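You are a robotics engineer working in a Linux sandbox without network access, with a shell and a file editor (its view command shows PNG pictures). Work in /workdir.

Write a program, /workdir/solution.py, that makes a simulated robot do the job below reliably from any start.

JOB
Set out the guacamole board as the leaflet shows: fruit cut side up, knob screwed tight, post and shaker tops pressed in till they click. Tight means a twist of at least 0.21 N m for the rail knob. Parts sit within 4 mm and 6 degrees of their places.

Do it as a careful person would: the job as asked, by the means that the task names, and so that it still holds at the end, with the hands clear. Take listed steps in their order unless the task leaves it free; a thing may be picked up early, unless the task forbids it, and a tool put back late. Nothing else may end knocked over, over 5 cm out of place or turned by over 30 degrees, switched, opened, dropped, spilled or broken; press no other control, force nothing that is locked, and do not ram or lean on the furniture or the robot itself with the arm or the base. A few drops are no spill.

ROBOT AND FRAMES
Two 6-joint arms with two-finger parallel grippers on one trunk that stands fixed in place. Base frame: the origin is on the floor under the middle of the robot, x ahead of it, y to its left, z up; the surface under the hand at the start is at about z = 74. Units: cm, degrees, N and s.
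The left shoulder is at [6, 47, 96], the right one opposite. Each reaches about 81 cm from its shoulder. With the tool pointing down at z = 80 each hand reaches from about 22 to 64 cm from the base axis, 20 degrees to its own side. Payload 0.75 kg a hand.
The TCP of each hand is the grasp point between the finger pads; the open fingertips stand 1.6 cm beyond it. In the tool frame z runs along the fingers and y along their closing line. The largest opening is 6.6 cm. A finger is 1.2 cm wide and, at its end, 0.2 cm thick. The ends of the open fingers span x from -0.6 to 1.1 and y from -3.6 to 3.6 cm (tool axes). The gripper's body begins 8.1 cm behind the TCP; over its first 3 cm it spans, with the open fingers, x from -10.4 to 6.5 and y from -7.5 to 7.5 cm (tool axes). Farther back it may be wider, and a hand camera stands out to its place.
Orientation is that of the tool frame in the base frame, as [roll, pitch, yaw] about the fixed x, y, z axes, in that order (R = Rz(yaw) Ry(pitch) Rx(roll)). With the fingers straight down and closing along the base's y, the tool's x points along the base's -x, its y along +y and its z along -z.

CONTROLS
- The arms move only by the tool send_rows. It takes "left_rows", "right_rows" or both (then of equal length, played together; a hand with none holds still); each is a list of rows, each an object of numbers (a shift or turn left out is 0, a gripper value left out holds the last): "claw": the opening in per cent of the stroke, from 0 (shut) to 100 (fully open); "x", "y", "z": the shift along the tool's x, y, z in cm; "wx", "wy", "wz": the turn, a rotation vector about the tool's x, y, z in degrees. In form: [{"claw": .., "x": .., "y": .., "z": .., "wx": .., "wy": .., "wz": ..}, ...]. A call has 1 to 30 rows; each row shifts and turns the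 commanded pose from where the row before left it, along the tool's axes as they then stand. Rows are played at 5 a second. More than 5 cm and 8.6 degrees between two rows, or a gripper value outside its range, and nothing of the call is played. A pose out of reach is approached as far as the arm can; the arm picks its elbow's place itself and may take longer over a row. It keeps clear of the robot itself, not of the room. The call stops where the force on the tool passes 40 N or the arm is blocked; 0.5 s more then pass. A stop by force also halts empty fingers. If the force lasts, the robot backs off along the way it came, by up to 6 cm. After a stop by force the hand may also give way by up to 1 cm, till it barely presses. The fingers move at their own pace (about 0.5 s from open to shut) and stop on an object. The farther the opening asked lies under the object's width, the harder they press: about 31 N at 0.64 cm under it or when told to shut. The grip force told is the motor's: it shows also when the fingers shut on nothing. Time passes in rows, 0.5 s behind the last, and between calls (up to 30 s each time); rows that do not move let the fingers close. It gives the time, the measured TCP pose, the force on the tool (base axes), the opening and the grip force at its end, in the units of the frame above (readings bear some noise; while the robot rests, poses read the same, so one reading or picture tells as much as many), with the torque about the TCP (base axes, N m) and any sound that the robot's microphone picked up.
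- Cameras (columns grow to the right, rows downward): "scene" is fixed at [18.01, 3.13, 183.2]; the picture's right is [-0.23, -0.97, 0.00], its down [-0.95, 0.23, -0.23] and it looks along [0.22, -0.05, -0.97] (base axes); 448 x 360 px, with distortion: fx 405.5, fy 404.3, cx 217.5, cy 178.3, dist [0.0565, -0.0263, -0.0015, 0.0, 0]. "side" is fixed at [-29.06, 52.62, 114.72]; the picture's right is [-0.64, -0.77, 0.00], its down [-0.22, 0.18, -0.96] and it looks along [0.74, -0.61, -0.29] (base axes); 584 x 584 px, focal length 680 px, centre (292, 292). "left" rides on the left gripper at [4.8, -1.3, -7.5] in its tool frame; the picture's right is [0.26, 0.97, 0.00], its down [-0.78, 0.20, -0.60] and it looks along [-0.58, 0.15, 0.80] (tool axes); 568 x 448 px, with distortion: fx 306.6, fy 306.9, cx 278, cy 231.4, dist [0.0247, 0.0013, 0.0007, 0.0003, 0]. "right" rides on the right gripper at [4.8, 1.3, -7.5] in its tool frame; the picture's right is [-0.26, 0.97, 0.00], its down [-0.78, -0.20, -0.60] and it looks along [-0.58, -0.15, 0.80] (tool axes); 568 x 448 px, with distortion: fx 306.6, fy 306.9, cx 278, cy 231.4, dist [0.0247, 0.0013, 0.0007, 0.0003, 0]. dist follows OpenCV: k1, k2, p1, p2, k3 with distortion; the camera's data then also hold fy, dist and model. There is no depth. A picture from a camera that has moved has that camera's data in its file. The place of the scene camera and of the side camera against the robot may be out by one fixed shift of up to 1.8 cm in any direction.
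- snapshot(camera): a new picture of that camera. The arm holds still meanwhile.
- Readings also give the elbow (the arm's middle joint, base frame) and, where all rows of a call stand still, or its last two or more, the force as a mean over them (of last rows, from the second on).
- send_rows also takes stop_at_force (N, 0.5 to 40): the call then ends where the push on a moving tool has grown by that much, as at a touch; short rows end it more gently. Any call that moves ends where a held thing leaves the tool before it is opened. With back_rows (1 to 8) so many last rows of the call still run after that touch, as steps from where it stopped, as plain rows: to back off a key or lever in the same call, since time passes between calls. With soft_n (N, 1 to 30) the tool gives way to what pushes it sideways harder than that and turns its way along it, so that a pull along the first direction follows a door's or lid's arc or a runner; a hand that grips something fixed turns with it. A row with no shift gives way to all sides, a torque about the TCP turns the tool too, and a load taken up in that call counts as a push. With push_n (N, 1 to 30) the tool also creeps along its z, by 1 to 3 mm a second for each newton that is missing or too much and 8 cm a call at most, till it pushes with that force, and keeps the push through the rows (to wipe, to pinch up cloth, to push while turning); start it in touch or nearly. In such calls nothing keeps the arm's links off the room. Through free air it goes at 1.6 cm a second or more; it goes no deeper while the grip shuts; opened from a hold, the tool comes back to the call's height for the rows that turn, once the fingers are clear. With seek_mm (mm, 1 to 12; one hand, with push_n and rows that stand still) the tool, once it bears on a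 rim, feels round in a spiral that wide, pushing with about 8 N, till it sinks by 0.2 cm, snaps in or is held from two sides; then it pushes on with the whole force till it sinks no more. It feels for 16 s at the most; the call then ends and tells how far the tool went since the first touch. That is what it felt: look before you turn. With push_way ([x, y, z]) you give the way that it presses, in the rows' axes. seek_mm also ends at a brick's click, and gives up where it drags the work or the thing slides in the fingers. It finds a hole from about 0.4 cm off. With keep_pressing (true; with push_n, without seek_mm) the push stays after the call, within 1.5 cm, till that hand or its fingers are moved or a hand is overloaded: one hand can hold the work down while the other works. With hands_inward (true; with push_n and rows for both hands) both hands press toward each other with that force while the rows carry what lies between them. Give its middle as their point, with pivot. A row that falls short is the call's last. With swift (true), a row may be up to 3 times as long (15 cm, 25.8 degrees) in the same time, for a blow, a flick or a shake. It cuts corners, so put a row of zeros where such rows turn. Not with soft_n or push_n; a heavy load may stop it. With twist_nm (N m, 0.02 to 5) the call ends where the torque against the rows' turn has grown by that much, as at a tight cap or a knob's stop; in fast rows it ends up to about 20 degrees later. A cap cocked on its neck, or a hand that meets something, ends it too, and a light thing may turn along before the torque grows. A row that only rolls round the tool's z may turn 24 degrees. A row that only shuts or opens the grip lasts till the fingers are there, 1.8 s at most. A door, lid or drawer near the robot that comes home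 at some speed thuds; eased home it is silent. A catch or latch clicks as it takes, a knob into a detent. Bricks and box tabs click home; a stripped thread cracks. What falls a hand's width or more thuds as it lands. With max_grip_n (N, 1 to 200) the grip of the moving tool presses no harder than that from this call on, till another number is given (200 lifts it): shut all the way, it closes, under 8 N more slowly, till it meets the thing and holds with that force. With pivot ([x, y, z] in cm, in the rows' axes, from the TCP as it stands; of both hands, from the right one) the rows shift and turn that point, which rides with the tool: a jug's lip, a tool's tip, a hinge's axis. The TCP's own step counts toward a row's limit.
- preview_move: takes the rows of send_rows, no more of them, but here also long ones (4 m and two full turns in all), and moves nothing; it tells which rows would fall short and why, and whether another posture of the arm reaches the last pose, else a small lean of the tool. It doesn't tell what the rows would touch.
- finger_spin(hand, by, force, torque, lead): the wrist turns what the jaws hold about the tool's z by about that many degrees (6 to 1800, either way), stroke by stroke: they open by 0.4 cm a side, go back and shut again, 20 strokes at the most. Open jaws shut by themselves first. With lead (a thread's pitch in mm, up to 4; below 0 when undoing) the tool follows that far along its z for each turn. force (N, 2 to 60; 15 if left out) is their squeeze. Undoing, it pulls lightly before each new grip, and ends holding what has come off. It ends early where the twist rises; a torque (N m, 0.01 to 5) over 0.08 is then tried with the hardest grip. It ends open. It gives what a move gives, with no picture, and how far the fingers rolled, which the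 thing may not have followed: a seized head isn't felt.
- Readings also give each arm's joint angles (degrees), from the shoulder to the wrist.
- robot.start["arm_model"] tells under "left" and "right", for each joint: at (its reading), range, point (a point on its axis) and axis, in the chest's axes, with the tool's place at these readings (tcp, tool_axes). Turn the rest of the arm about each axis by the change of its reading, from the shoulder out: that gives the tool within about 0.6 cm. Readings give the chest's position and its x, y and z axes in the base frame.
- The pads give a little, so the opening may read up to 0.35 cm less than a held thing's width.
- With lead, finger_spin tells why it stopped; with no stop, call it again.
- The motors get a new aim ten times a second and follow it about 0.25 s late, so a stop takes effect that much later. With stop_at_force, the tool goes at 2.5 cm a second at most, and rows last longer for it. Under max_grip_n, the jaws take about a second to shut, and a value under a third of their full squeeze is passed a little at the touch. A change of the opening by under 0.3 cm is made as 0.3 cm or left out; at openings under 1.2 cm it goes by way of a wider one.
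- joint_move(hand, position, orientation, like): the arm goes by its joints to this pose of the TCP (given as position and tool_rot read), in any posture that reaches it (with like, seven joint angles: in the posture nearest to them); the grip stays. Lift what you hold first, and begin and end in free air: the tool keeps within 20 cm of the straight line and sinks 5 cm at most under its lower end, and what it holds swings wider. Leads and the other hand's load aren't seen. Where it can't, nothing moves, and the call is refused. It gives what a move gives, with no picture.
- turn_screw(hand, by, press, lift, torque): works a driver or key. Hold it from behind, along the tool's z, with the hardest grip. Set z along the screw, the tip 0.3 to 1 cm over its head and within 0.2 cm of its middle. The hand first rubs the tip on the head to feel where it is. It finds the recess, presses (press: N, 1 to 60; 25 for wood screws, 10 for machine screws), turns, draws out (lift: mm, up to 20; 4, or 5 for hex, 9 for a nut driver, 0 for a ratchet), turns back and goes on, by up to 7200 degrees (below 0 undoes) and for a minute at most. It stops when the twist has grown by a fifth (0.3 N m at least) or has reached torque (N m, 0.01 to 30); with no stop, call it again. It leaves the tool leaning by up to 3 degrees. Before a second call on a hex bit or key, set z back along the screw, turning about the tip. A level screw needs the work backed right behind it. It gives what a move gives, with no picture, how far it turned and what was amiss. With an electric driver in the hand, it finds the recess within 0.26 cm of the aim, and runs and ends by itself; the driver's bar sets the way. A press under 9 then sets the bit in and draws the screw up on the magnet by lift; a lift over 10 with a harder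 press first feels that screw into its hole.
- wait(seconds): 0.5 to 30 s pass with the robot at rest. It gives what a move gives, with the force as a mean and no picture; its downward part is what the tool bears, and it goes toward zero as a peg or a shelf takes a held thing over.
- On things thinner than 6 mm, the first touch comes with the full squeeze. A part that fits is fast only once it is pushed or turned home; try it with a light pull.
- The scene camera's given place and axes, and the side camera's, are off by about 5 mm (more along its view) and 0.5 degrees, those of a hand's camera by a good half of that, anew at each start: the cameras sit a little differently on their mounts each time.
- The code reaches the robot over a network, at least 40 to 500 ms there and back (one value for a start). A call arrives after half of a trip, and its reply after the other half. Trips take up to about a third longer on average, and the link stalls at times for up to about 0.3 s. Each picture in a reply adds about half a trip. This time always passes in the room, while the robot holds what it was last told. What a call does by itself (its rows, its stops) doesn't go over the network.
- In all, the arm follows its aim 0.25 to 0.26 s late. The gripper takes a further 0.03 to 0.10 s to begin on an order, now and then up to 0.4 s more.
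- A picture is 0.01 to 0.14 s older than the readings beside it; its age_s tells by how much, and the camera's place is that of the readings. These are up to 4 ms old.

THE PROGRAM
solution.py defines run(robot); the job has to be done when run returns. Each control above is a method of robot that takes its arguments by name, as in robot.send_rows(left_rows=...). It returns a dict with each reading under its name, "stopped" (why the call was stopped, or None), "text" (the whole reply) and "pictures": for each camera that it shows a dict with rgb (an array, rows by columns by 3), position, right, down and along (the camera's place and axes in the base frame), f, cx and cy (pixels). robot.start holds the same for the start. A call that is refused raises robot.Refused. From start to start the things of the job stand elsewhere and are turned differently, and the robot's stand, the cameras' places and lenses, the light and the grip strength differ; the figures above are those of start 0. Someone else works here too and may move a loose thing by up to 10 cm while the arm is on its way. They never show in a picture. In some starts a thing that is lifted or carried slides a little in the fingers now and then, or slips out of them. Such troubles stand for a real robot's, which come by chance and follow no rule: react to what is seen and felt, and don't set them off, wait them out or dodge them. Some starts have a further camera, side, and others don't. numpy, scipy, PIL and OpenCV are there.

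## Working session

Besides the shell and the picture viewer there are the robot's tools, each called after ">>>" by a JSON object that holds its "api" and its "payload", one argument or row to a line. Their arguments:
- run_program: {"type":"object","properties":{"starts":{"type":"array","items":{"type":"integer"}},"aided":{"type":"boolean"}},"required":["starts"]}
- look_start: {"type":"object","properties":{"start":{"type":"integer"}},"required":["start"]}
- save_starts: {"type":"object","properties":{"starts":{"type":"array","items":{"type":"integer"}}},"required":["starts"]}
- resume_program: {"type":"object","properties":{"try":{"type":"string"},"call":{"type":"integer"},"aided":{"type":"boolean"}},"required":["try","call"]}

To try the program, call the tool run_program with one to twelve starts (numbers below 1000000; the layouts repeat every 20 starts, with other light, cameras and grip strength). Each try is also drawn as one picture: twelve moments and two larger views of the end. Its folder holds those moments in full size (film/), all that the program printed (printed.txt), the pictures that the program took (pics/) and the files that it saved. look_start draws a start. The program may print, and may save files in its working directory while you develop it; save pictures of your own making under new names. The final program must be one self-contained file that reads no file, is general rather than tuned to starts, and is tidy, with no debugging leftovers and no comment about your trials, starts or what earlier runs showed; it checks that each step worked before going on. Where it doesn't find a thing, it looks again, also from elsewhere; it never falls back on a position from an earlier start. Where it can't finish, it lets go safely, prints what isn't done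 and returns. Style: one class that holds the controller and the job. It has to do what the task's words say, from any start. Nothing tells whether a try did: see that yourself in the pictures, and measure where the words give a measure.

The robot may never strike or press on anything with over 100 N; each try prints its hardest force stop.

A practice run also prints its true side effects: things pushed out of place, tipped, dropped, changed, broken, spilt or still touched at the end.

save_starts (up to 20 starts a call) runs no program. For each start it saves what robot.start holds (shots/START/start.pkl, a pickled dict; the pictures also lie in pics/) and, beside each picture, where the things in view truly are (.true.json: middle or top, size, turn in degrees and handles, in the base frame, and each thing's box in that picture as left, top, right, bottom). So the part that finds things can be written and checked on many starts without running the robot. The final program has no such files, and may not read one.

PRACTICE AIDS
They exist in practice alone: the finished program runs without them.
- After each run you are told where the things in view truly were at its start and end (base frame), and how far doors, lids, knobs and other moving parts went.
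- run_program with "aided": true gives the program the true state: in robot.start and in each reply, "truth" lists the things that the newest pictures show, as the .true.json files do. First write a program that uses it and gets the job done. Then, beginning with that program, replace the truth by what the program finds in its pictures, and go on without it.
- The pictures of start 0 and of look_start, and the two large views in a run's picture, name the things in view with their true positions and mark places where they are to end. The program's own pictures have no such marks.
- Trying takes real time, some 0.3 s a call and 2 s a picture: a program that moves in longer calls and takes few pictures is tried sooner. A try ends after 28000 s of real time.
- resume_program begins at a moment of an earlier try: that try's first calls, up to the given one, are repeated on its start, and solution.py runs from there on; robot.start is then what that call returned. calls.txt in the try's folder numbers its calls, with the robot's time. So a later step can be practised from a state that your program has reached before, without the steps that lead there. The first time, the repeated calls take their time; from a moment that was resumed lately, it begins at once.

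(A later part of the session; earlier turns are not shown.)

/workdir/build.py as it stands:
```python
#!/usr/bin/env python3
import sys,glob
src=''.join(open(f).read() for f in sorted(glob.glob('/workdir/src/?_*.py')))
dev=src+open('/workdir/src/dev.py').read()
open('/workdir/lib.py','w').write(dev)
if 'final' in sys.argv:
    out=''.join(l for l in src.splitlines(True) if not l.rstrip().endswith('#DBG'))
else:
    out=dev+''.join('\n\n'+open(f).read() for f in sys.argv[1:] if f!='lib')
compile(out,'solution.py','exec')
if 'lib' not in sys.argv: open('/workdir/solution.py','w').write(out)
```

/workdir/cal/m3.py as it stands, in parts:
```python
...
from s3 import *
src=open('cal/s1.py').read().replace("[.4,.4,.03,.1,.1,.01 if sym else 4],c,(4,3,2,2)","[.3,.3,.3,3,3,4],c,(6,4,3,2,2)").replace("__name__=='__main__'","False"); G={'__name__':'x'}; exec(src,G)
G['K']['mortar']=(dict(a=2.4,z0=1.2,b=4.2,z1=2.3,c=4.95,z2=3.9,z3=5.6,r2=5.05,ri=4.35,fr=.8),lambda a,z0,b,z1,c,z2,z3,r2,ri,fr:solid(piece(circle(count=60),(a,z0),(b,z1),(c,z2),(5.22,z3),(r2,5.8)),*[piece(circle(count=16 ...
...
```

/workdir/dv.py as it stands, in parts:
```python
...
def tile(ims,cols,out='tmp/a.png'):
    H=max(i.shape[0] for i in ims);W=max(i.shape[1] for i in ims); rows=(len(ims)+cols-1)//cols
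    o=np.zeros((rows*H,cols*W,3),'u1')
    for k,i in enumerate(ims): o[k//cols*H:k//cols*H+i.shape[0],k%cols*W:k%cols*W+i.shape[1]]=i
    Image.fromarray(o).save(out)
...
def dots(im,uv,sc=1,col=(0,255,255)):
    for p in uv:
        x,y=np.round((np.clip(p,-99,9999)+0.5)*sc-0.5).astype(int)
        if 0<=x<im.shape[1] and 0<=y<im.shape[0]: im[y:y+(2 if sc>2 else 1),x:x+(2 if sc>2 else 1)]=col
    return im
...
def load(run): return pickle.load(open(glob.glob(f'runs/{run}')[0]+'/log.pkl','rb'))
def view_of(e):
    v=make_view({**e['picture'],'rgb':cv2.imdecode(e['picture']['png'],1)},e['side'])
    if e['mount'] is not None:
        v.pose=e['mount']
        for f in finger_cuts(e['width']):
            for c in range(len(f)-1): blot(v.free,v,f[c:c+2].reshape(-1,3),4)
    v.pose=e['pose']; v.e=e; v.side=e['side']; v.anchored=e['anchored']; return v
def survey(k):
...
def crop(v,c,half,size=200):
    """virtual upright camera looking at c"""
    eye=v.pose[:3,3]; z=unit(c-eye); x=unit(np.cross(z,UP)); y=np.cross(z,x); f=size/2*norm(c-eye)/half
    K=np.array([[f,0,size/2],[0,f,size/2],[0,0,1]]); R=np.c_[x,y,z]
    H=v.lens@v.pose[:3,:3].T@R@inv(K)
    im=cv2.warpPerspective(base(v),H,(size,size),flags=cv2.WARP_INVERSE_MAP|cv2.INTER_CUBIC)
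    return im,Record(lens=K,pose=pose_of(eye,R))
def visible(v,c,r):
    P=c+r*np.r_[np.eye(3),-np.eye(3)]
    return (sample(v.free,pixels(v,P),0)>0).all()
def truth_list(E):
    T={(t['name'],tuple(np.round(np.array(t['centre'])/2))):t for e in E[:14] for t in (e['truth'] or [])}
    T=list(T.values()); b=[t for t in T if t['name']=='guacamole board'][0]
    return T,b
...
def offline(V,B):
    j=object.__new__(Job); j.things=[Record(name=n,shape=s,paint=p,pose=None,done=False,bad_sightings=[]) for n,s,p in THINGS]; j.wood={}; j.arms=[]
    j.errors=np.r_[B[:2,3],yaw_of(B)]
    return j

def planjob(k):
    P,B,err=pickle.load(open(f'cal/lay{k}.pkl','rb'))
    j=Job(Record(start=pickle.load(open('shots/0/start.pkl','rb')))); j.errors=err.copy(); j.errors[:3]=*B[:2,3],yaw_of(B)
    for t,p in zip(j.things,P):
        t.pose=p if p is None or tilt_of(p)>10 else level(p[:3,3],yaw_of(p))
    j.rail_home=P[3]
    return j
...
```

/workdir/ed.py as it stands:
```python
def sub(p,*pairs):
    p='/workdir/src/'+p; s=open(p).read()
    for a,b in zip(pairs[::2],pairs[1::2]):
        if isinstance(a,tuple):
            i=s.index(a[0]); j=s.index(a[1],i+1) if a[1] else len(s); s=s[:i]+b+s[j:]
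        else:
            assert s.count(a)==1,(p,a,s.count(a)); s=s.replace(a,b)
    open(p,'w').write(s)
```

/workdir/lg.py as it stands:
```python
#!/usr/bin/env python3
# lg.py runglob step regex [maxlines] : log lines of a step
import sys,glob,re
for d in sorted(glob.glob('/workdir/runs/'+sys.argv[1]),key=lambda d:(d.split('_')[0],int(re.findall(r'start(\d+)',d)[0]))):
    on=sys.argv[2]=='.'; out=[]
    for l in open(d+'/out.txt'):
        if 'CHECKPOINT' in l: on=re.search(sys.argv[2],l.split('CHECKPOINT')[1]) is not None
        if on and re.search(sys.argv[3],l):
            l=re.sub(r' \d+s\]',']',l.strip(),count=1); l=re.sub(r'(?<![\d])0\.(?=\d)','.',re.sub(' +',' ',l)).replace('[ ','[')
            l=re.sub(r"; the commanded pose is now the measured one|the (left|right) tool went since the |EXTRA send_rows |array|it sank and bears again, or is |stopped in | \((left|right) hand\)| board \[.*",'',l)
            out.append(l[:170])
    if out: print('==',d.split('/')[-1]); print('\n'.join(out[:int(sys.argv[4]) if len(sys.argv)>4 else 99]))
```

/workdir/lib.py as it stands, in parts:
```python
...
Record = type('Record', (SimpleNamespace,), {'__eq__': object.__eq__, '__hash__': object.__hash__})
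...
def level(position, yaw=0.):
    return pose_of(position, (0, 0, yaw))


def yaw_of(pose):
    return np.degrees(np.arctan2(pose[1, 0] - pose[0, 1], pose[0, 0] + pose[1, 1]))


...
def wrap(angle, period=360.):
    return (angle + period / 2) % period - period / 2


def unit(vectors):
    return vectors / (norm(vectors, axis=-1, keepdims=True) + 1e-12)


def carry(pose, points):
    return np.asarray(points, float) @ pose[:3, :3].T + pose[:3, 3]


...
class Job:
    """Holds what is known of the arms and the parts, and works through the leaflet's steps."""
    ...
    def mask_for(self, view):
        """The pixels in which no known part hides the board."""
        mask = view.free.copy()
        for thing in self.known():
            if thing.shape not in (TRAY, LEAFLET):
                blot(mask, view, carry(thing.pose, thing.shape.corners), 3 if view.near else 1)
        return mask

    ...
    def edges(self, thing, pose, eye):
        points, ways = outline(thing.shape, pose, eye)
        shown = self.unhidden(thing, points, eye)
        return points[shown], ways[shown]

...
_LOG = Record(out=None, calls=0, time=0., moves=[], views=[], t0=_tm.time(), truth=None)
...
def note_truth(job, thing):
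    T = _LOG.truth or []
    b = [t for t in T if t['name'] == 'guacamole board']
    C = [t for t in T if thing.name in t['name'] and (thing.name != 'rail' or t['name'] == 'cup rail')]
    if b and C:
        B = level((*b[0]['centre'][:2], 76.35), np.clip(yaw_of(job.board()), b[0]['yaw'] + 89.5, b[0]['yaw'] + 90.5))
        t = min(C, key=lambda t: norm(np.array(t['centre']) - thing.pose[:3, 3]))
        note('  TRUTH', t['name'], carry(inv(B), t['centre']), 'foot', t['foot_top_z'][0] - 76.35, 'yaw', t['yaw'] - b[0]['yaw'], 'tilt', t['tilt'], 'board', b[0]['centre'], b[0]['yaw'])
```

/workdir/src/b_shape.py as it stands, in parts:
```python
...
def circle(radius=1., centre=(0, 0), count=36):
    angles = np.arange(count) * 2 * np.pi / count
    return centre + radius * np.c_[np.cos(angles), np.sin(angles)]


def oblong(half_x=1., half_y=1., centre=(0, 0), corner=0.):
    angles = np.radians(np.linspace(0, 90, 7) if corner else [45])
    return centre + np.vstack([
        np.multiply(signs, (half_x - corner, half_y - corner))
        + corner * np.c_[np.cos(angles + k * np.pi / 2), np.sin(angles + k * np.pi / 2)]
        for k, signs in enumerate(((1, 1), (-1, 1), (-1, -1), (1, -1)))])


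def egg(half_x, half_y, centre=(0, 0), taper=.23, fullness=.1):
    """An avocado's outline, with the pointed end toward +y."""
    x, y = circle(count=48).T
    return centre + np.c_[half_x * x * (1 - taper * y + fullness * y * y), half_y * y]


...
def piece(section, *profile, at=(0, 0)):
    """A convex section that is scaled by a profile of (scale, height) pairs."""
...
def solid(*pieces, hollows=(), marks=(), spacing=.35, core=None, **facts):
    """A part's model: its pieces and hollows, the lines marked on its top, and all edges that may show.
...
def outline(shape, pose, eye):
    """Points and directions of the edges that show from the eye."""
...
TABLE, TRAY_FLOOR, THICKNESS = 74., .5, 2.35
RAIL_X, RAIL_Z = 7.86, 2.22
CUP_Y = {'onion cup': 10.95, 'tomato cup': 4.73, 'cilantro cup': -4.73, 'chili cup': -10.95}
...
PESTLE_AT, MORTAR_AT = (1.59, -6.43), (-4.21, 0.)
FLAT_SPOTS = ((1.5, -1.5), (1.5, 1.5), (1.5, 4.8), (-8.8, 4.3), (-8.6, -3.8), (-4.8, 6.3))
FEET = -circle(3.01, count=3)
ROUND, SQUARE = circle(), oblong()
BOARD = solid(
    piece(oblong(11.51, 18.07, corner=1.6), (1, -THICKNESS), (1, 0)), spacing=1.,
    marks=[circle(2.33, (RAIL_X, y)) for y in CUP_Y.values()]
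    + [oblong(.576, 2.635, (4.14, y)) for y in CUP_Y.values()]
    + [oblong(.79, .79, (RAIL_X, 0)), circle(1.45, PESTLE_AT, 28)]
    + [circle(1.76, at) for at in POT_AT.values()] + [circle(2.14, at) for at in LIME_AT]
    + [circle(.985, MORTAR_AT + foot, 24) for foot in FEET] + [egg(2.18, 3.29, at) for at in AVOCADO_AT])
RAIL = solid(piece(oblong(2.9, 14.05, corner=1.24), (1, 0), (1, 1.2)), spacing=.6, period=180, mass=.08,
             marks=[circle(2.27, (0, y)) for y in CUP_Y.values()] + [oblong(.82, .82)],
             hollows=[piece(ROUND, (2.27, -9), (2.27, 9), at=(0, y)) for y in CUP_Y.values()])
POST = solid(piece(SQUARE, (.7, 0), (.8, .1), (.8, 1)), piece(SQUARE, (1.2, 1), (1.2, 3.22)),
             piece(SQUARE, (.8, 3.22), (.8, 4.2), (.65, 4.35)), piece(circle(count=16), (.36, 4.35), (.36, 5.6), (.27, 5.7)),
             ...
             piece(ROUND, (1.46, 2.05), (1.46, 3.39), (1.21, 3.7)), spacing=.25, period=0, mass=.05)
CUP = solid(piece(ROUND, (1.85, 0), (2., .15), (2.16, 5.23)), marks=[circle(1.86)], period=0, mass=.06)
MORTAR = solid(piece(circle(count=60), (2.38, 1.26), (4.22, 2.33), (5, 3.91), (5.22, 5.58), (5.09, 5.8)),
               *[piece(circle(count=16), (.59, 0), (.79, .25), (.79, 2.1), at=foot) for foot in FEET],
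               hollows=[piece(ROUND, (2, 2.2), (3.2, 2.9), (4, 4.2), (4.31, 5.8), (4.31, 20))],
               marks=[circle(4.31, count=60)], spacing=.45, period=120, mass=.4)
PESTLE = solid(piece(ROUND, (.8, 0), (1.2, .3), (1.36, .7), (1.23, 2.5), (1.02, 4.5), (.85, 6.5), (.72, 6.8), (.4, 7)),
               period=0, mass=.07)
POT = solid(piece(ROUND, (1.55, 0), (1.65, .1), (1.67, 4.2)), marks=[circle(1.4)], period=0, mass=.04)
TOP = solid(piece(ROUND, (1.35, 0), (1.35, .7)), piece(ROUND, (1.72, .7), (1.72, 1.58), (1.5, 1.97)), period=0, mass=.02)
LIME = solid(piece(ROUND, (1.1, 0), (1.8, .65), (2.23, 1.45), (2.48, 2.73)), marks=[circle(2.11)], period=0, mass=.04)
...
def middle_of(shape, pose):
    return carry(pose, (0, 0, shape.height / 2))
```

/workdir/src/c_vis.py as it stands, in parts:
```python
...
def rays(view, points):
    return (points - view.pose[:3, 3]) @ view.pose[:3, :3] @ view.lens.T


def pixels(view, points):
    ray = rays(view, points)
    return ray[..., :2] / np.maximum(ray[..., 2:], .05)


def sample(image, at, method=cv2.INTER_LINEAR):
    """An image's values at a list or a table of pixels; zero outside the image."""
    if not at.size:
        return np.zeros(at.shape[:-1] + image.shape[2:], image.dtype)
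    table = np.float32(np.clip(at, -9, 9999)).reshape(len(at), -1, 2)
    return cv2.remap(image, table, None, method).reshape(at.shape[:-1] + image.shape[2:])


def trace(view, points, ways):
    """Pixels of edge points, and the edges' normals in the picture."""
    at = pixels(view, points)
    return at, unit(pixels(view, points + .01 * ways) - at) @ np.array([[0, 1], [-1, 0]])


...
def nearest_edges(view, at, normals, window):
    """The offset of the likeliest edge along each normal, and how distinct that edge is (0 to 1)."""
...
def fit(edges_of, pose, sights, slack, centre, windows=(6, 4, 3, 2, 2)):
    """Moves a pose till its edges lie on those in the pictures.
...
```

```bash
cd /workdir && cat > /tmp/e.py <<'E'
from ed import sub
sub('b_shape.py',
("RAIL_X, RAIL_Z = 7.86","FLAT_SPOTS"),"""RAIL_X, RAIL_Z = 7.8, 2.2
CUP_Y = {'onion cup': 10.9, 'tomato cup': 4.7, 'cilantro cup': -4.7, 'chili cup': -10.9}
POT_AT = {'salt pot': (-2.2, -10.), 'pepper pot': (-2.2, -15.)}
LIME_AT = ((-8.2, -8.8), (-8.2, -14.8))
AVOCADO_AT = ((-.8, 11.25), (-8., 11.25))
PESTLE_AT, MORTAR_AT = (1.6, -6.4), (-4.2, 0.)
""",
"FEET = -circle(3.01,","FEET = -circle(3.,",
("    piece(oblong(11.51","RAIL = solid"),"""    piece(oblong(11.48, 18, corner=1.6), (1, -2.2), (1, 0)), spacing=1.,
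    marks=[circle(2.3, (RAIL_X, y)) for y in CUP_Y.values()] + [oblong(.55, 2.6, (4.1, y)) for y in CUP_Y.values()]
    + [oblong(.83, .83, (RAIL_X, 0)), circle(1.47, PESTLE_AT, 28)]
    + [circle(1.77, at) for at in POT_AT.values()] + [circle(2.16, at) for at in LIME_AT]
    + [circle(1, MORTAR_AT + foot, 24) for foot in FEET] + [egg(2.2, 3.3, at) for at in AVOCADO_AT])
""")
E
./py /tmp/e.py; ./build.py lib
cat > cal/s5.py <<'E'
from dv import *
import os
from scipy.spatial import cKDTree
lib._LOG.out=open(os.devnull,'w')
def pear(a,b,t,f): return egg(a,b,taper=t,fullness=f)
K={
'cup':(dict(r0=2.,r1=2.15,ri=1.87,h=5.2),lambda r0,r1,ri,h:solid(piece(ROUND,(r0-.15,0),(r0,.15),(r1,h)),marks=[circle(ri)])),
'pot':(dict(r0=1.65,r1=1.65,ri=1.38,h=4.2),lambda r0,r1,ri,h:solid(piece(ROUND,(r0-.1,0),(r0,.1),(r1,h)),marks=[circle(ri)])),
'pestle':(dict(a=1.2,b=1.36,c=1.23,d=1.02,e=.85,f=.72,g=.4,h=7),lambda a,b,c,d,e,f,g,h:solid(piece(ROUND,(.8,0),(a,.3),(b,.7),(c,2.5),(d,4.5),(e,6.5),(f,6.8),(g,h)))),
'knob':(dict(a=1.2,b=1.46,z0=2.05,z1=3.39,c=1.21,h=3.7),lambda a,b,z0,z1,c,h:solid(piece(ROUND,(a,0),(a,.3),(.7,.6)),piece(ROUND,(.7,.6),(.7,z0)),piece(ROUND,(b,z0),(b,z1),(c,h)),spacing=.25)),
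'top':(dict(a=1.72,b=1.72,z0=.7,z1=1.58,c=1.5,h=1.97),lambda a,b,z0,z1,c,h:solid(piece(ROUND,(1.35,0),(1.35,z0)),piece(ROUND,(a,z0),(b,z1),(c,h)))),
'lime':(dict(r=2.5,ri=2.1,m=2.23,h=2.7),lambda r,ri,m,h:solid(piece(ROUND,(1.1,0),(1.8,.65),(m,1.45),(r,h)),marks=[circle(ri)])),
'avocado':(dict(a=2.6,b=3.95,t=.27,f=.12,p=1.6,py=-1.03,h=2.7),lambda a,b,t,f,p,py,h:solid(piece(pear(a,b,t,f),(.42,0),(.72,.65),(.9,1.45),(1,h)),marks=[circle(p,(0,py),28)],spacing=.45)),
'mortar':(dict(a=2.38,z0=1.26,b=4.22,c=5.,r=5.22,r2=5.09,ri=4.31,f0=.59,f1=.79,f2=.79,f3=.79,h=5.8),lambda a,z0,b,c,r,r2,ri,f0,f1,f2,f3,h:solid(piece(circle(count=60),(a,z0),(b,2.33),(c,3.91),(r,h-.22),(r2,h)),*[piece(circle(count=16),(f0,0),(f1,.25),(f2,1.1),(f3,2.1),at=f) for f in FEET],marks=[circle(ri,count=60)],spacing=.45)),
'post':(dict(a=.8,b=1.2,c=.8,r=.36,z0=1,z1=3.2,z2=4.35,h=5.7),lambda a,b,c,r,z0,z1,z2,h:solid(piece(SQUARE,(a-.1,0),(a,.1),(a,z0)),piece(SQUARE,(b,z0),(b,z1)),piece(SQUARE,(c,z1),(c,z2-.15),(c-.15,z2)),piece(circle(count=16),(r,z2),(r,h-.1),(r-.09,h)),spacing=.25)),
'rail':(dict(a=2.9,b=14.,c=1.24,r=2.25,y1=4.7,y2=10.9,s=.82,h=1.2,z=0),lambda a,b,c,r,y1,y2,s,h,z:solid(piece(oblong(a,b,corner=c),(1,z),(1,h)),marks=[circle(r,(0,y)) for y in (y1,-y1,y2,-y2)]+[oblong(s,s)],spacing=.6)),
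}
def gather(runs):
    """views (in the board frame) of things that truly sit in their places"""
    D={k:[] for k in K}; J0=Job(Record(start=pickle.load(open('shots/0/start.pkl','rb'))))
    for d in runs:
        for e in load(d[5:])['views']:
            if not e['anchored'] or not e['truth']: continue
            j=offline(None,e['board']); v=None
            for t,x in zip(j.things,e['things']): t.pose=x['pose']
            b=[t for t in e['truth'] if t['name']=='guacamole board']
            if not b: continue
            B=level((*b[0]['centre'][:2],76.35),np.clip(yaw_of(e['board']),b[0]['yaw']+89.5,b[0]['yaw']+90.5))
            for t,t0 in zip(j.things,J0.things):
                if t.pose is None or t0.place is None: continue
                p=inv(e['board'])@t.pose; k=t.name.split()[-1]
                if norm((p-t0.place)[:3,3])>.8: continue
                C=[c for c in e['truth'] if t.name in c['name'] and (t.name!='rail' or c['name']=='cup rail') and norm(carry(inv(B),c['centre'])-middle_of(t.shape,t0.place))<.17 and c['tilt']<1]
                if not C and not (k=='top' and not e['held']): continue
                P=e['board']@level(t0.place[:3,3],yaw_of(p)-wrap(yaw_of(p),t.shape.period or 1)*(k!='rail'))
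                if norm(P[:3,3]-e['pose'][:3,3])>28: continue
                if v is None:
                    v=view_of(e); f=fit(lambda p,eye:outline(BOARD,p,eye),e['board'],[(v,j.mask_for(v))],[.3]*3+[1]*3,e['board'][:3,3],(4,3,2,2)); v.pose=e['board']@inv(f.pose)@v.pose; v.sup=f.support
                if v.sup>60 and visible(v,middle_of(t.shape,P),.3): D[k].append([P,v,j,t,f"{d[5:]}:{e['call']}"])
    return D
def bundle(k,inst,rounds=4,prior=.15):
    P,mk=K[k]; x0=np.array(list(P.values()),float); x=x0.copy(); slack=np.array([.05,.05,.03,.2,.2,1 if k in('rail','mortar','avocado','post') else .01])/5
    for it in range(rounds):
        S=mk(*x); H=np.eye(len(x))/prior**2*30; g=H@(x0-x); Q=[];C=[]; T0=cKDTree(S.points); D=[]
        for e in np.eye(len(x)):
            s=mk(*(x+.002*e)); dd,i=cKDTree(s.points).query(S.points); D.append((s.points[i]-S.points)*(dd<.02)[:,None]/.002)
        D=np.array(D)
        for pose,v,j,t,_ in inst:
            keep,t.shape=t.shape,S; c=middle_of(S,pose); ed=lambda p,e:j.edges(t,p,e)
            f=fit(ed,pose,[(v,v.free)],slack,c,(5,3,2)); Q.append(f.quality)
            pts,ways=ed(f.pose,v.pose[:3,3]); at,n=trace(v,pts,ways); m=sample(v.free,at,0)>0; pts,at,n=pts[m],at[m],n[m]; o,d=nearest_edges(v,at,n,4 if it<2 else 2.5)
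            pull=np.c_[n,-(n*at).sum(1)]@v.lens@v.pose[:3,:3].T/rays(v,pts)[:,2:]; A=np.c_[pull,np.radians(np.cross(pts-c,pull))]
            J=(D[:,T0.query(carry(inv(f.pose),pts))[1]]*(pull@f.pose[:3,:3])).sum(2).T; w=d/(1+(o/1.5)**2)**2
            AA=inv(A.T*w@A+np.diag(1/slack**2)); B=A.T*w@J; H+=J.T*w@J-B.T@AA@B; g+=J.T*w@o-B.T@AA@(A.T*w@o-f.change/slack**2)
            if it==rounds-1:
                f=fit(ed,pose,[(v,v.free)],[.4]*3+[.1]*3,c,(5,3,2,2)); C.append(f.change[:3]@unit(v.pose[:3,3]-c))
            t.shape=keep
        x=x+np.linalg.solve(H,g)
    print(k,len(inst),dict(zip(P,x.round(2).tolist())),'q',np.percentile(Q,[0,50]),'toward',np.percentile(C,[16,50,84]))
    return mk(*x)
if __name__=='__main__':
    D=gather(glob.glob('runs/'+sys.argv[1])); ims=[]
    for k in sys.argv[2:] or K:
        if D[k]: S=bundle(k,D[k][::1+len(D[k])//80])
E
time ./py cal/s5.py '01[4567]_*'
```

```text
pot 48 {'r0': 1.68, 'r1': 1.7, 'ri': 1.42, 'h': 4.18} q [0.55 0.73] toward [0.02 0.1  0.29]
pestle 38 {'a': 1.2, 'b': 1.49, 'c': 1.26, 'd': 1.09, 'e': 0.92, 'f': 0.8, 'g': 0.39, 'h': 7.01} q [0.34 0.87] toward [-0.03  0.04  0.08]
knob 18 {'a': 1.26, 'b': 1.5, 'z0': 2.07, 'z1': 3.39, 'c': 1.21, 'h': 3.7} q [0.26 0.45] toward [0.05 0.14 0.2 ]
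top 43 {'a': 1.72, 'b': 1.75, 'z0': 0.72, 'z1': 1.59, 'c': 1.51, 'h': 2.01} q [0.4  0.79] toward [-0.02  0.06  0.13]
lime 5 {'r': 2.48, 'ri': 2.1, 'm': 2.24, 'h': 2.74} q [0.   0.76] toward [-0.11 -0.04 -0.02]
avocado 4 {'a': 2.6, 'b': 3.95, 't': 0.25, 'f': 0.12, 'p': 1.63, 'py': -0.99, 'h': 2.67} q [0.41 0.53] toward [-0.22 -0.09  0.11]
mortar 73 {'a': 2.4, 'z0': 1.22, 'b': 4.31, 'c': 5.02, 'r': 5.28, 'r2': 5.25, 'ri': 4.43, 'f0': 0.59, 'f1': 0.79, 'f2': 0.82, 'f3': 0.8, 'h': 5.79} q [0.23 0.64] toward [0.09 0.15 0.21]
post 47 {'a': 0.8, 'b': 1.21, 'c': 0.8, 'r': 0.39, 'z0': 0.99, 'z1': 3.2, 'z2': 4.37, 'h': 5.74} q [0.   0.65] toward [-0.02  0.03  0.26]
rail 41 {'a': 2.89, 'b': 14.0, 'c': 1.22, 'r': 2.27, 'y1': 4.72, 'y2': 10.89, 's': 0.86, 'h': 1.27, 'z': 0.13} q [0.3  0.75] toward [-0.07 -0.01  0.17]
real	0m46.758s
user	0m45.719s
sys	0m2.327s
```

```bash
cd /workdir && cat > /tmp/e.py <<'E'
from ed import sub
sub('b_shape.py',
"oblong(2.9, 14.05, corner=1.24)","oblong(2.9, 14, corner=1.2)","[oblong(.82, .82)]","[oblong(.85, .85)]",
("POST = solid(","CUP = solid"),"""POST = solid(piece(SQUARE, (.7, 0), (.8, .1), (.8, 1)), piece(SQUARE, (1.21, 1), (1.21, 3.2)),
             piece(SQUARE, (.8, 3.2), (.8, 4.2), (.65, 4.37)),
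             piece(circle(count=16), (.39, 4.37), (.39, 5.62), (.3, 5.72)),
             core=np.c_[circle(.12, count=8), (4.8, 5.4) * 4], spacing=.25, period=90, mass=.02)
KNOB = solid(piece(ROUND, (1.26, 0), (1.26, .3), (.7, .6)), piece(ROUND, (.7, .6), (.7, 2.05)),
             piece(ROUND, (1.5, 2.05), (1.5, 3.4), (1.23, 3.7)), spacing=.25, period=0, mass=.05)
""",
"(2.38, 1.26), (4.22, 2.33), (5, 3.91), (5.22, 5.58), (5.09, 5.8)","(2.4, 1.22), (4.32, 2.33), (5.04, 3.91), (5.3, 5.8)",
"(4, 4.2), (4.31, 5.8), (4.31, 20)","(4, 4.2), (4.44, 5.8), (4.44, 20)","circle(4.31, count=60)","circle(4.44, count=60)",
"(1.2, .3), (1.36, .7), (1.23, 2.5), (1.02, 4.5), (.85, 6.5), (.72, 6.8), (.4, 7)","(1.25, .3), (1.42, .7), (.92, 6.5), (.8, 6.8), (.4, 7)",
"(1.55, 0), (1.65, .1), (1.67, 4.2)), marks=[circle(1.4)]","(1.58, 0), (1.68, .1), (1.71, 4.2)), marks=[circle(1.42)]",
"(1.72, .7), (1.72, 1.58), (1.5, 1.97)","(1.73, .7), (1.75, 1.6), (1.52, 2)")
E
./py /tmp/e.py; ./build.py lib
cat > /tmp/t.py <<'E'
from dv import *
ims=[]
for r,c in ((20,44),(20,48),(22,48),(25,38),(25,40),(21,39),(21,41),(22,40)):
    L=load(f'017_start{r}'); e=min(L['views'],key=lambda e:abs(e['call']-c)); v=view_of(e); P=e['things'][4]['pose']
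    F=carry(P,np.c_[FEET,[.8]*3]); f=F[norm(F-v.pose[:3,3],axis=1).argmin()]
    im,w=crop(v,f,2.6,400); im=(255*(im/255.)**.7).astype('u1')
    dots(im,pixels(w,outline(MORTAR,P,v.pose[:3,3])[0])/3,3); ims.append(im)
tile(ims,4)
E
./py /tmp/t.py
```

```text
(no output)
```

View /workdir/tmp/a.png

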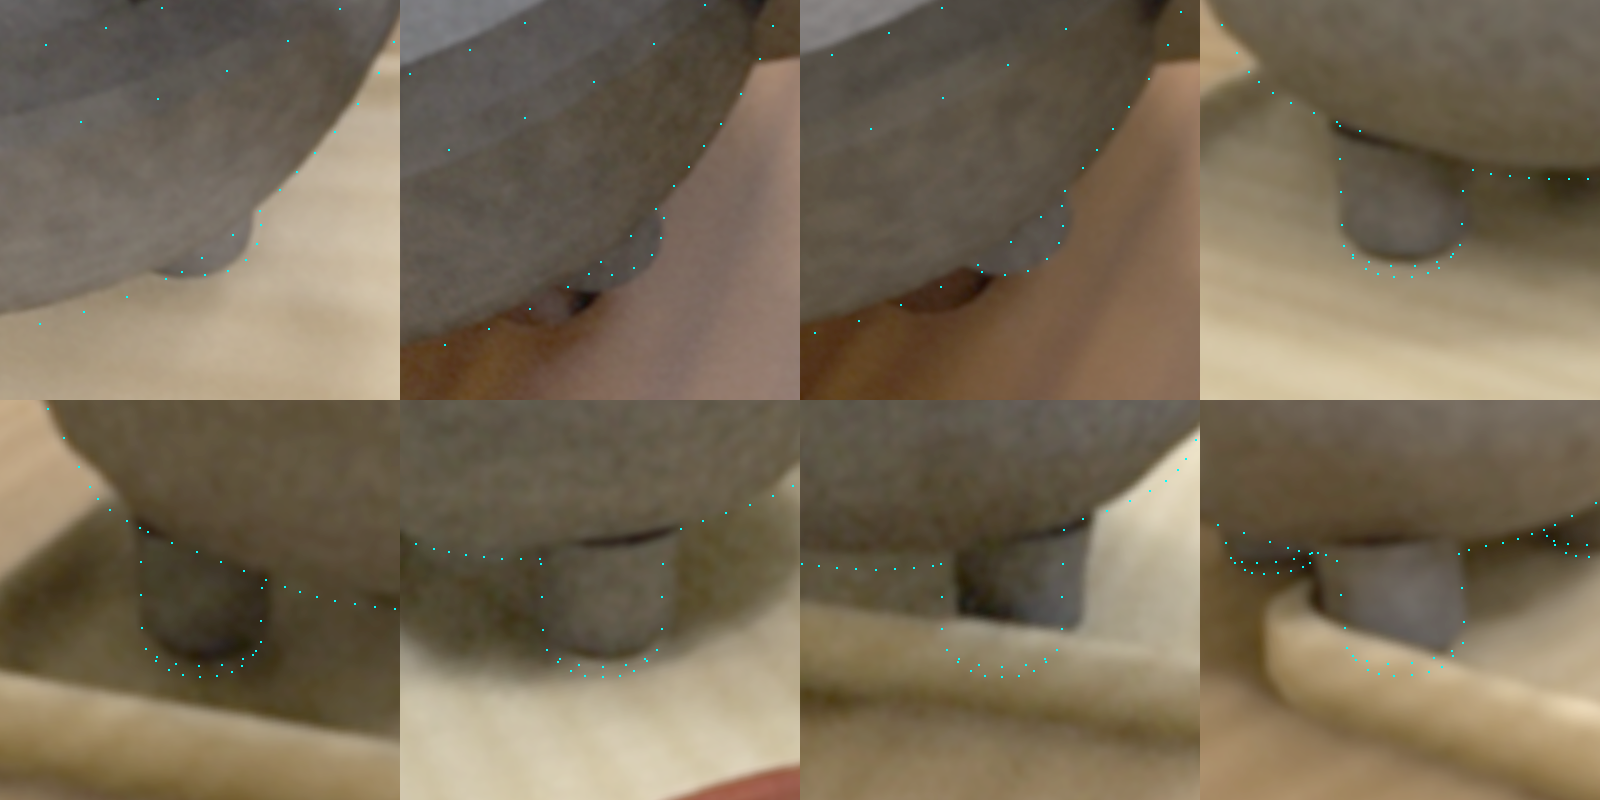

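```bash
cd /workdir && cat > mv.py <<'E'
# ./py mv.py runglob : things that truly moved while not the current step's thing
from dv import *
import re
for d in sorted(glob.glob('runs/'+sys.argv[1]),key=lambda d:int(d.split('start')[1])):
    steps=[(int(m[1]),m[2]) for l in open(d+'/out.txt') if (m:=re.match(r'\[(\d+) .*CHECKPOINT (.*)',l))]; last={}; out=[]
    for e in load(d[5:])['views']:
        for t in e['truth'] or []:
            if 'halved' in t['name']: continue
            p=last.get(t['name']); last[t['name']]=(np.array(t['centre']),e['call'],t['tilt'])
            if p is None or norm(p[0]-t['centre'])<(.25 if 'board' in t['name'] else .45): continue
            cur=[s for k,(c,s) in enumerate(steps) if c<=e['call'] and (k+1==len(steps) or steps[k+1][0]>p[1])]
            if any(t['name'].endswith(s.replace('screw','knob')) for s in cur): continue
            out.append(f"{t['name']} {p[1]}-{e['call']} ({','.join(cur[-2:])}) {t['centre']-p[0]} tilt {t['tilt']}")
    if out: print('==',d[5:]); print('\n'.join(out[:12]))
E
./py mv.py '017_start2?'; sed -n '/^\[3[4-9] /,/^\[48 /p' runs/017_start25/out.txt | grep -E 'travel|STOP' | head; grep 'search post' runs/017_start2?/out.txt
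```

```text
== 017_start21
cilantro cup 34-38 (mortar) [0. 3. 0.] tilt 0
rail post 140-144 (mortar) [ 0.8 -4.  -1.3] tilt 116
== 017_start25
rail post 44-47 (mortar) [ 0.4 -3.1 -1.7] tilt 90
[34 44s]  travel left [12. 22. 98.] clear 79.51 rows 0 10 0 leeway 31.40
[36 79s]  travel left [43.06 27.6  80.7 ] clear 83.60 rows 0 17 2 leeway 17.97
[38 83s]  travel left [52.5  41.78 80.7 ] clear 80.51 rows 0 26 0 leeway 21.03
[40 90s]  travel left [56.6  35.58 84.56] clear 83.12 rows 2 10 0 leeway 31.68
[45 98s]  travel left [46.48 -4.15 82.59] clear 86.98 rows 4 15 3 leeway 8.71
[87 213s]  travel left [56.65 35.5  81.75] clear 87.07 rows 2 15 4 leeway 17.99
[94 227s]  travel left [48.53 36.61 86.27] clear 84.15 rows 0 5 0 leeway 33.15
[96 228s]  travel left [58.87 37.28 86.27] clear 83.96 rows 0 13 0 leeway 12.65
[98 232s]  travel left [54.81 42.84 80.68] clear 78.23 rows 0 8 0 leeway 13.00
[100 235s]  travel left [44.85 37.9  80.68] clear 83.75 rows 2 10 2 leeway 14.46
runs/017_start20/out.txt:[35 58s] search post [(0.59, 0.7), (0.59, 0.7), (0.59, 0.7)] [61.78 15.22 74.13]
runs/017_start21/out.txt:[35 51s] search post [(0.58, 0.57), (0.58, 0.56), (0.28, 0.43)] [51.42 28.31 74.47]
runs/017_start22/out.txt:[35 48s] search post [(0.51, 0.71), (0.26, 0.35), (0.25, 0.35)] [59.72 22.72 74.53]
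runs/017_start25/out.txt:[35 48s] search post [(0.59, 0.72), (0.59, 0.72), (0.3, 0.49)] [55.93 19.24 74.64]
```

```bash
cd /workdir && ./lg.py '017_start2?' 'mortar' 'line up|grip |innov|view' 22 | cut -c1-130 | grep -v 'view left False q .00'
```

```text
== 017_start20
[40] innov [.03 .06 -.24 -.05 -.55 .32]
[40] view left True q .71 seen .21 sup 65.76 False
[42] view left False q .62 seen .01 sup 4.93 False
[48] grip .62 .52 [.04 -.69 .24 4.03 .22 -3.67]
[48] view left False q .76 seen .06 sup 24.23 False
[48] line up [.78 -.08 -.16 -.54 -5.26 -1.84]
[50] grip .69 .54 [-.04 -.2 .19 2.01 -.04 .07]
[50] innov [-.18 -.12 -.1 .42 .17 .1 ]
[50] view left True q .85 seen .06 sup 28.83 False
[50] line up [.2 -.06 .29 -.76 -2.19 .98]
[58] grip .74 .53 [-.02 .05 -.02 -.53 -.27 .33]
[58] innov [-.01 -.13 -.12 0. -.02 .01]
[58] view left True q .84 seen .07 sup 31.22 False
[60] grip .75 .54 [-.01 -.04 .05 .51 -.07 -.03]
[60] view left False q .79 seen .07 sup 29.36 False
[60] line up [-.1 .32 -.03 -.64 -1.2 2.86]
[71] grip .71 .54 [.1 .02 -.08 -.2 1.11 .26]
[71] innov [-.02 -.01 -.05 -.02 .05 -.08]
[71] view left True q .87 seen .07 sup 32.20 False
[73] grip .69 .54 [-.01 -.02 .03 .16 -.02 -.36]
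== 017_start21
[41] innov [.04 .02 -.05 .11 -.01 .44]
[41] view left True q .55 seen .31 sup 54.01 False
[49] grip .57 .61 [-.07 -.62 .25 4.83 -1.55 -.53]
[49] innov [-.03 -.14 -.17 .12 .43 -.18]
[49] view left True q .90 seen .14 sup 72.13 False
[49] line up [.95 -.05 -.05 .68 -5.13 .31]
[51] grip .71 .67 [-0. -.21 .14 1.69 .26 -.12]
[51] innov [.01 -.12 .03 -.06 .26 .01]
[51] view left True q .91 seen .15 sup 75.79 False
[51] line up [.83 .18 .34 -.5 -1.99 .21]
[62] grip .72 .65 [.2 0. 0. -.16 1.65 -.39]
[62] innov [.06 -.09 .03 -.02 .25 -.06]
[62] view left True q .89 seen .15 sup 79.30 False
[64] grip .72 .67 [-.03 -.05 .04 .49 -.18 -0. ]
[64] innov [.02 -.08 -.03 -.02 .11 .09]
[64] view left True q .86 seen .13 sup 62.78 False
[64] line up [1.15 .01 -.55 -.91 -2.84 -2.74]
[66] grip .76 .66 [-0. -0. .01 .14 -.29 .88]
[66] innov [.01 -.05 -.07 -.19 .04 .01]
== 017_start22
[40] view left False q .66 seen .02 sup 9.30 False
[48] grip .62 .53 [.2 -.72 .15 4.37 .09 -2.77]
[48] innov [-.11 .08 -.12 .16 .05 -.08]
[48] view left True q .81 seen .06 sup 28.39 False
[48] line up [1.14 .1 -.08 -.23 -5.46 -.66]
[50] grip .69 .56 [-.05 -.2 .2 1.39 .35 -1.53]
[50] innov [.03 -.06 -.1 -.13 .12 .1 ]
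[50] view left True q .83 seen .06 sup 31.45 False
[50] line up [.32 .18 .27 -.05 -2.33 -1.44]
[57] grip .69 .57 [-.02 -.02 .01 -1.08 .65 -2.9 ]
[57] innov [0. -0. -.04 -.05 -.26 -.12]
[57] view left True q .83 seen .07 sup 32.42 False
[59] grip .65 .57 [-.01 -0. .02 .24 -.22 .25]
[59] view left False q .79 seen .07 sup 32.32 False
[59] line up [.31 -.4 -.16 -.86 -.8 -4.09]
[61] grip .64 .54 [-0. -0. .02 .38 -.3 .88]
[61] innov [.01 -.09 -.1 -.22 .03 .15]
[61] view left True q .89 seen .06 sup 31.02 False
[61] line up [.14 -.06 .08 -.16 -.51 .89]
== 017_start25
[40] innov [-.02 .04 -.09 .23 -.24 .16]
[40] view left True q .62 seen .74 sup 43.07 False
[42] view left False q .33 seen .01 sup 1.97 False
[47] grip .63 .28 [.36 .74 .25 -6.15 -.8 2.92]
[47] innov [-.04 -.05 -.09 -.16 .02 -.14]
[47] view left True q .73 seen .13 sup 57.62 False
[47] line up [.07 -.47 .07 -6.32 2.68 .5 ]
[49] grip .78 .30 [.04 .31 .17 -2.26 1. 1.65]
[49] innov [-0. .01 -.05 -.19 -.16 -.2 ]
[49] view left True q .75 seen .14 sup 60.20 False
[49] line up [-.08 -.68 .39 -2.93 -.11 1.26]
[56] grip .77 .29 [-.02 -.08 -0. 1. -.66 -.01]
[56] innov [.02 .04 -.01 -.13 -.01 -.12]
[56] view left True q .77 seen .13 sup 55.24 False
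[58] grip .76 .29 [.04 .02 -0. -.24 .37 .09]
[58] innov [-.03 .01 -.1 -.1 -.07 -.11]
[58] view left True q .74 seen .13 sup 54.23 False
[58] line up [-.12 -.14 .24 -.31 -.71 -3.37]
[65] grip .77 .28 [-.02 -.07 -.02 .66 -.16 -.23]
[65] innov [0. -.01 -.01 -.12 .05 -.12]
```

```bash
cd /workdir && grep -ho "EXTRA [a-z_]* .*'heard': '[^']*'" runs/01[3-7]*/out.txt | sed "s/{.*'heard'//" | sort | uniq -c; grep -ho "STOPPED.*" runs/01[5-7]*/out.txt | sed 's/[0-9.]\+/N/g' | cut -c1-170 | sort | uniq -c; ./lg.py '017_start1' 'screw' 'STROKE|turned|tight|heard|knob|RAIL' 200 | cut -c1-140 | tail -32; ./py mv.py '01[567]_start?'; ./py mv.py '017_start10'
```

```text
     17 EXTRA send_rows : 'pop'
     32 EXTRA send_rows : 'snap'
      4 STOPPED None
      1 STOPPED stopped in row N (left hand): the held thing left the tool; the commanded pose is now the measured one
     23 STOPPED stopped in row N (right hand): the torque grew by the amount asked; the commanded pose is now the measured one
[177] turned 119.89 [.02 -.07 .25 -.11 .2 -0. ] 2.88 [-.04, -.1, .11] [-2.6, -4.1, 1.6]
[180] knob .65 [7.89 -.19 3.67]
[180] TRUTH rail knob [7.82 -.01 5.35] foot 3.55 yaw -49.00 tilt 0
[183] turned 36.95 [.12 .09 .08 .36 .73 0. ] 2.91 [.03, -.07, -.04] [-.3, -1.2, -1.3]
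[187] turned 120.01 [-.13 -.04 .13 -.12 .13 0. ] 2.91 [-.05, -.02, .1] [-2.0, -5.4, 1.8]
[190] knob .66 [7.9 -.22 3.68]
[190] TRUTH rail knob [7.83 .09 5.35] foot 3.55 yaw -82.00 tilt 0
[193] turned 9.30 [.12 -.13 -.17 .24 .16 0. ] 2.94 [.02, -.08, -.09] [-.6, -.2, -1.2]
[198] turned 6.95 [.11 -.12 -.09 .2 .24 0. ] 2.91 [-.01, -.01, -.05] [.1, .5, -1.4]
[201] knob .67 [7.9 -.25 3.68]
[201] TRUTH rail knob [7.83 .09 5.35] foot 3.55 yaw -80.00 tilt 0
[204] turned 10.45 [.23 -.15 -.26 -.14 .7 0. ] 2.94 [.04, -.1, -.07] [.4, -.8, -1.6]
[209] turned 10.00 [.12 -.08 0. .3 .49 0. ] 2.93 [-.01, .07, .04] [2.0, .6, -.8]
[212] knob .66 [7.89 -.22 3.68]
[212] TRUTH rail knob [7.83 .09 5.35] foot 3.55 yaw -80.00 tilt 0
[215] turned 9.98 [.17 -.05 -.07 .28 .59 -0. ] 2.93 [.02, .04, -.02] [.8, 1.9, -1.4]
[220] turned 39.69 [.11 .08 .1 .19 -.17 0. ] 2.94 [.06, -.08, -.06] [.6, -1.1, .5]
[223] knob .65 [7.88 -.23 3.67]
[223] TRUTH rail knob [7.82 -.01 5.35] foot 3.55 yaw -81.00 tilt 0
[226] turned 8.49 [.05 .08 -.04 .35 .38 -0. ] 2.91 [.05, .01, .03] [.9, .8, .5]
[230] turned 119.67 [-.05 -.03 .06 -.11 .17 -0. ] 2.91 [-.08, -.02, .09] [-2.7, -5.7, 2.8]
[233] knob .66 [7.89 -.22 3.68]
[233] TRUTH rail knob [7.83 .09 5.35] foot 3.55 yaw -84.00 tilt 0
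[236] turned 101.66 [-.27 -.14 .17 -.09 .56 -0. ] 2.93 [-.01, -.01, .02] [-1.3, -1.0, -.1]
[241] turned 10.98 [.1 -.05 .06 .3 .4 -0. ] 2.93 [.03, .06, -.01] [1.5, .5, -.8]
[246] tight 5.57 [.01 .1 .01 -.01 .72 -0. ] 2.82 [.15, -.15, -.04] [-.3, -.4, -1.9]
[249] TRUTH rail knob [7.82 -.01 5.35] foot 3.55 yaw -87.00 tilt 0
[252] tight 5.69 [.09 -.03 -.08 .06 .79 -0. ] 2.82 [.12, -.01, .01] [1.1, 1.2, -.8]
[255] TRUTH rail knob [7.82 -.01 5.35] foot 3.55 yaw -86.00 tilt 0
[261] RAIL [0. -0. .1 -0. -0. -178.86]
[261] TRUTH rail knob [7.82 -.01 5.35] foot 3.55 yaw -86.00 tilt 0
[261] DONE knob True
== 017_start2
rail post 113-123 (rail) [0.6 0.4 1. ] tilt 3
rail post 151-162 (rail) [ 0.6 -0.2 -0.1] tilt 0
== 017_start10
salt pot 96-102 (rail) [-0.1 -0.5  0. ] tilt 0
stone pestle 108-114 (rail) [ 0.3 -0.8  0. ] tilt 0
salt pot 108-114 (rail) [-0.2 -0.7  0. ] tilt 0
pepper pot 108-114 (rail) [ 0.1 -0.6  0. ] tilt 0
stone pestle 120-126 (rail) [ 0.3 -0.9  0. ] tilt 0
salt pot 120-126 (rail) [-0.1 -0.8  0. ] tilt 0
pepper pot 120-126 (rail) [ 0.1 -0.7  0. ] tilt 0
stone pestle 133-139 (rail) [ 0.4 -0.9  0. ] tilt 0
salt pot 133-139 (rail) [-0.1 -0.8  0. ] tilt 0
pepper pot 133-139 (rail) [ 0.1 -0.6  0. ] tilt 0
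stone pestle 145-151 (rail) [ 0.4 -1.   0. ] tilt 0
salt pot 145-151 (rail) [-0.2 -0.9  0. ] tilt 0
```

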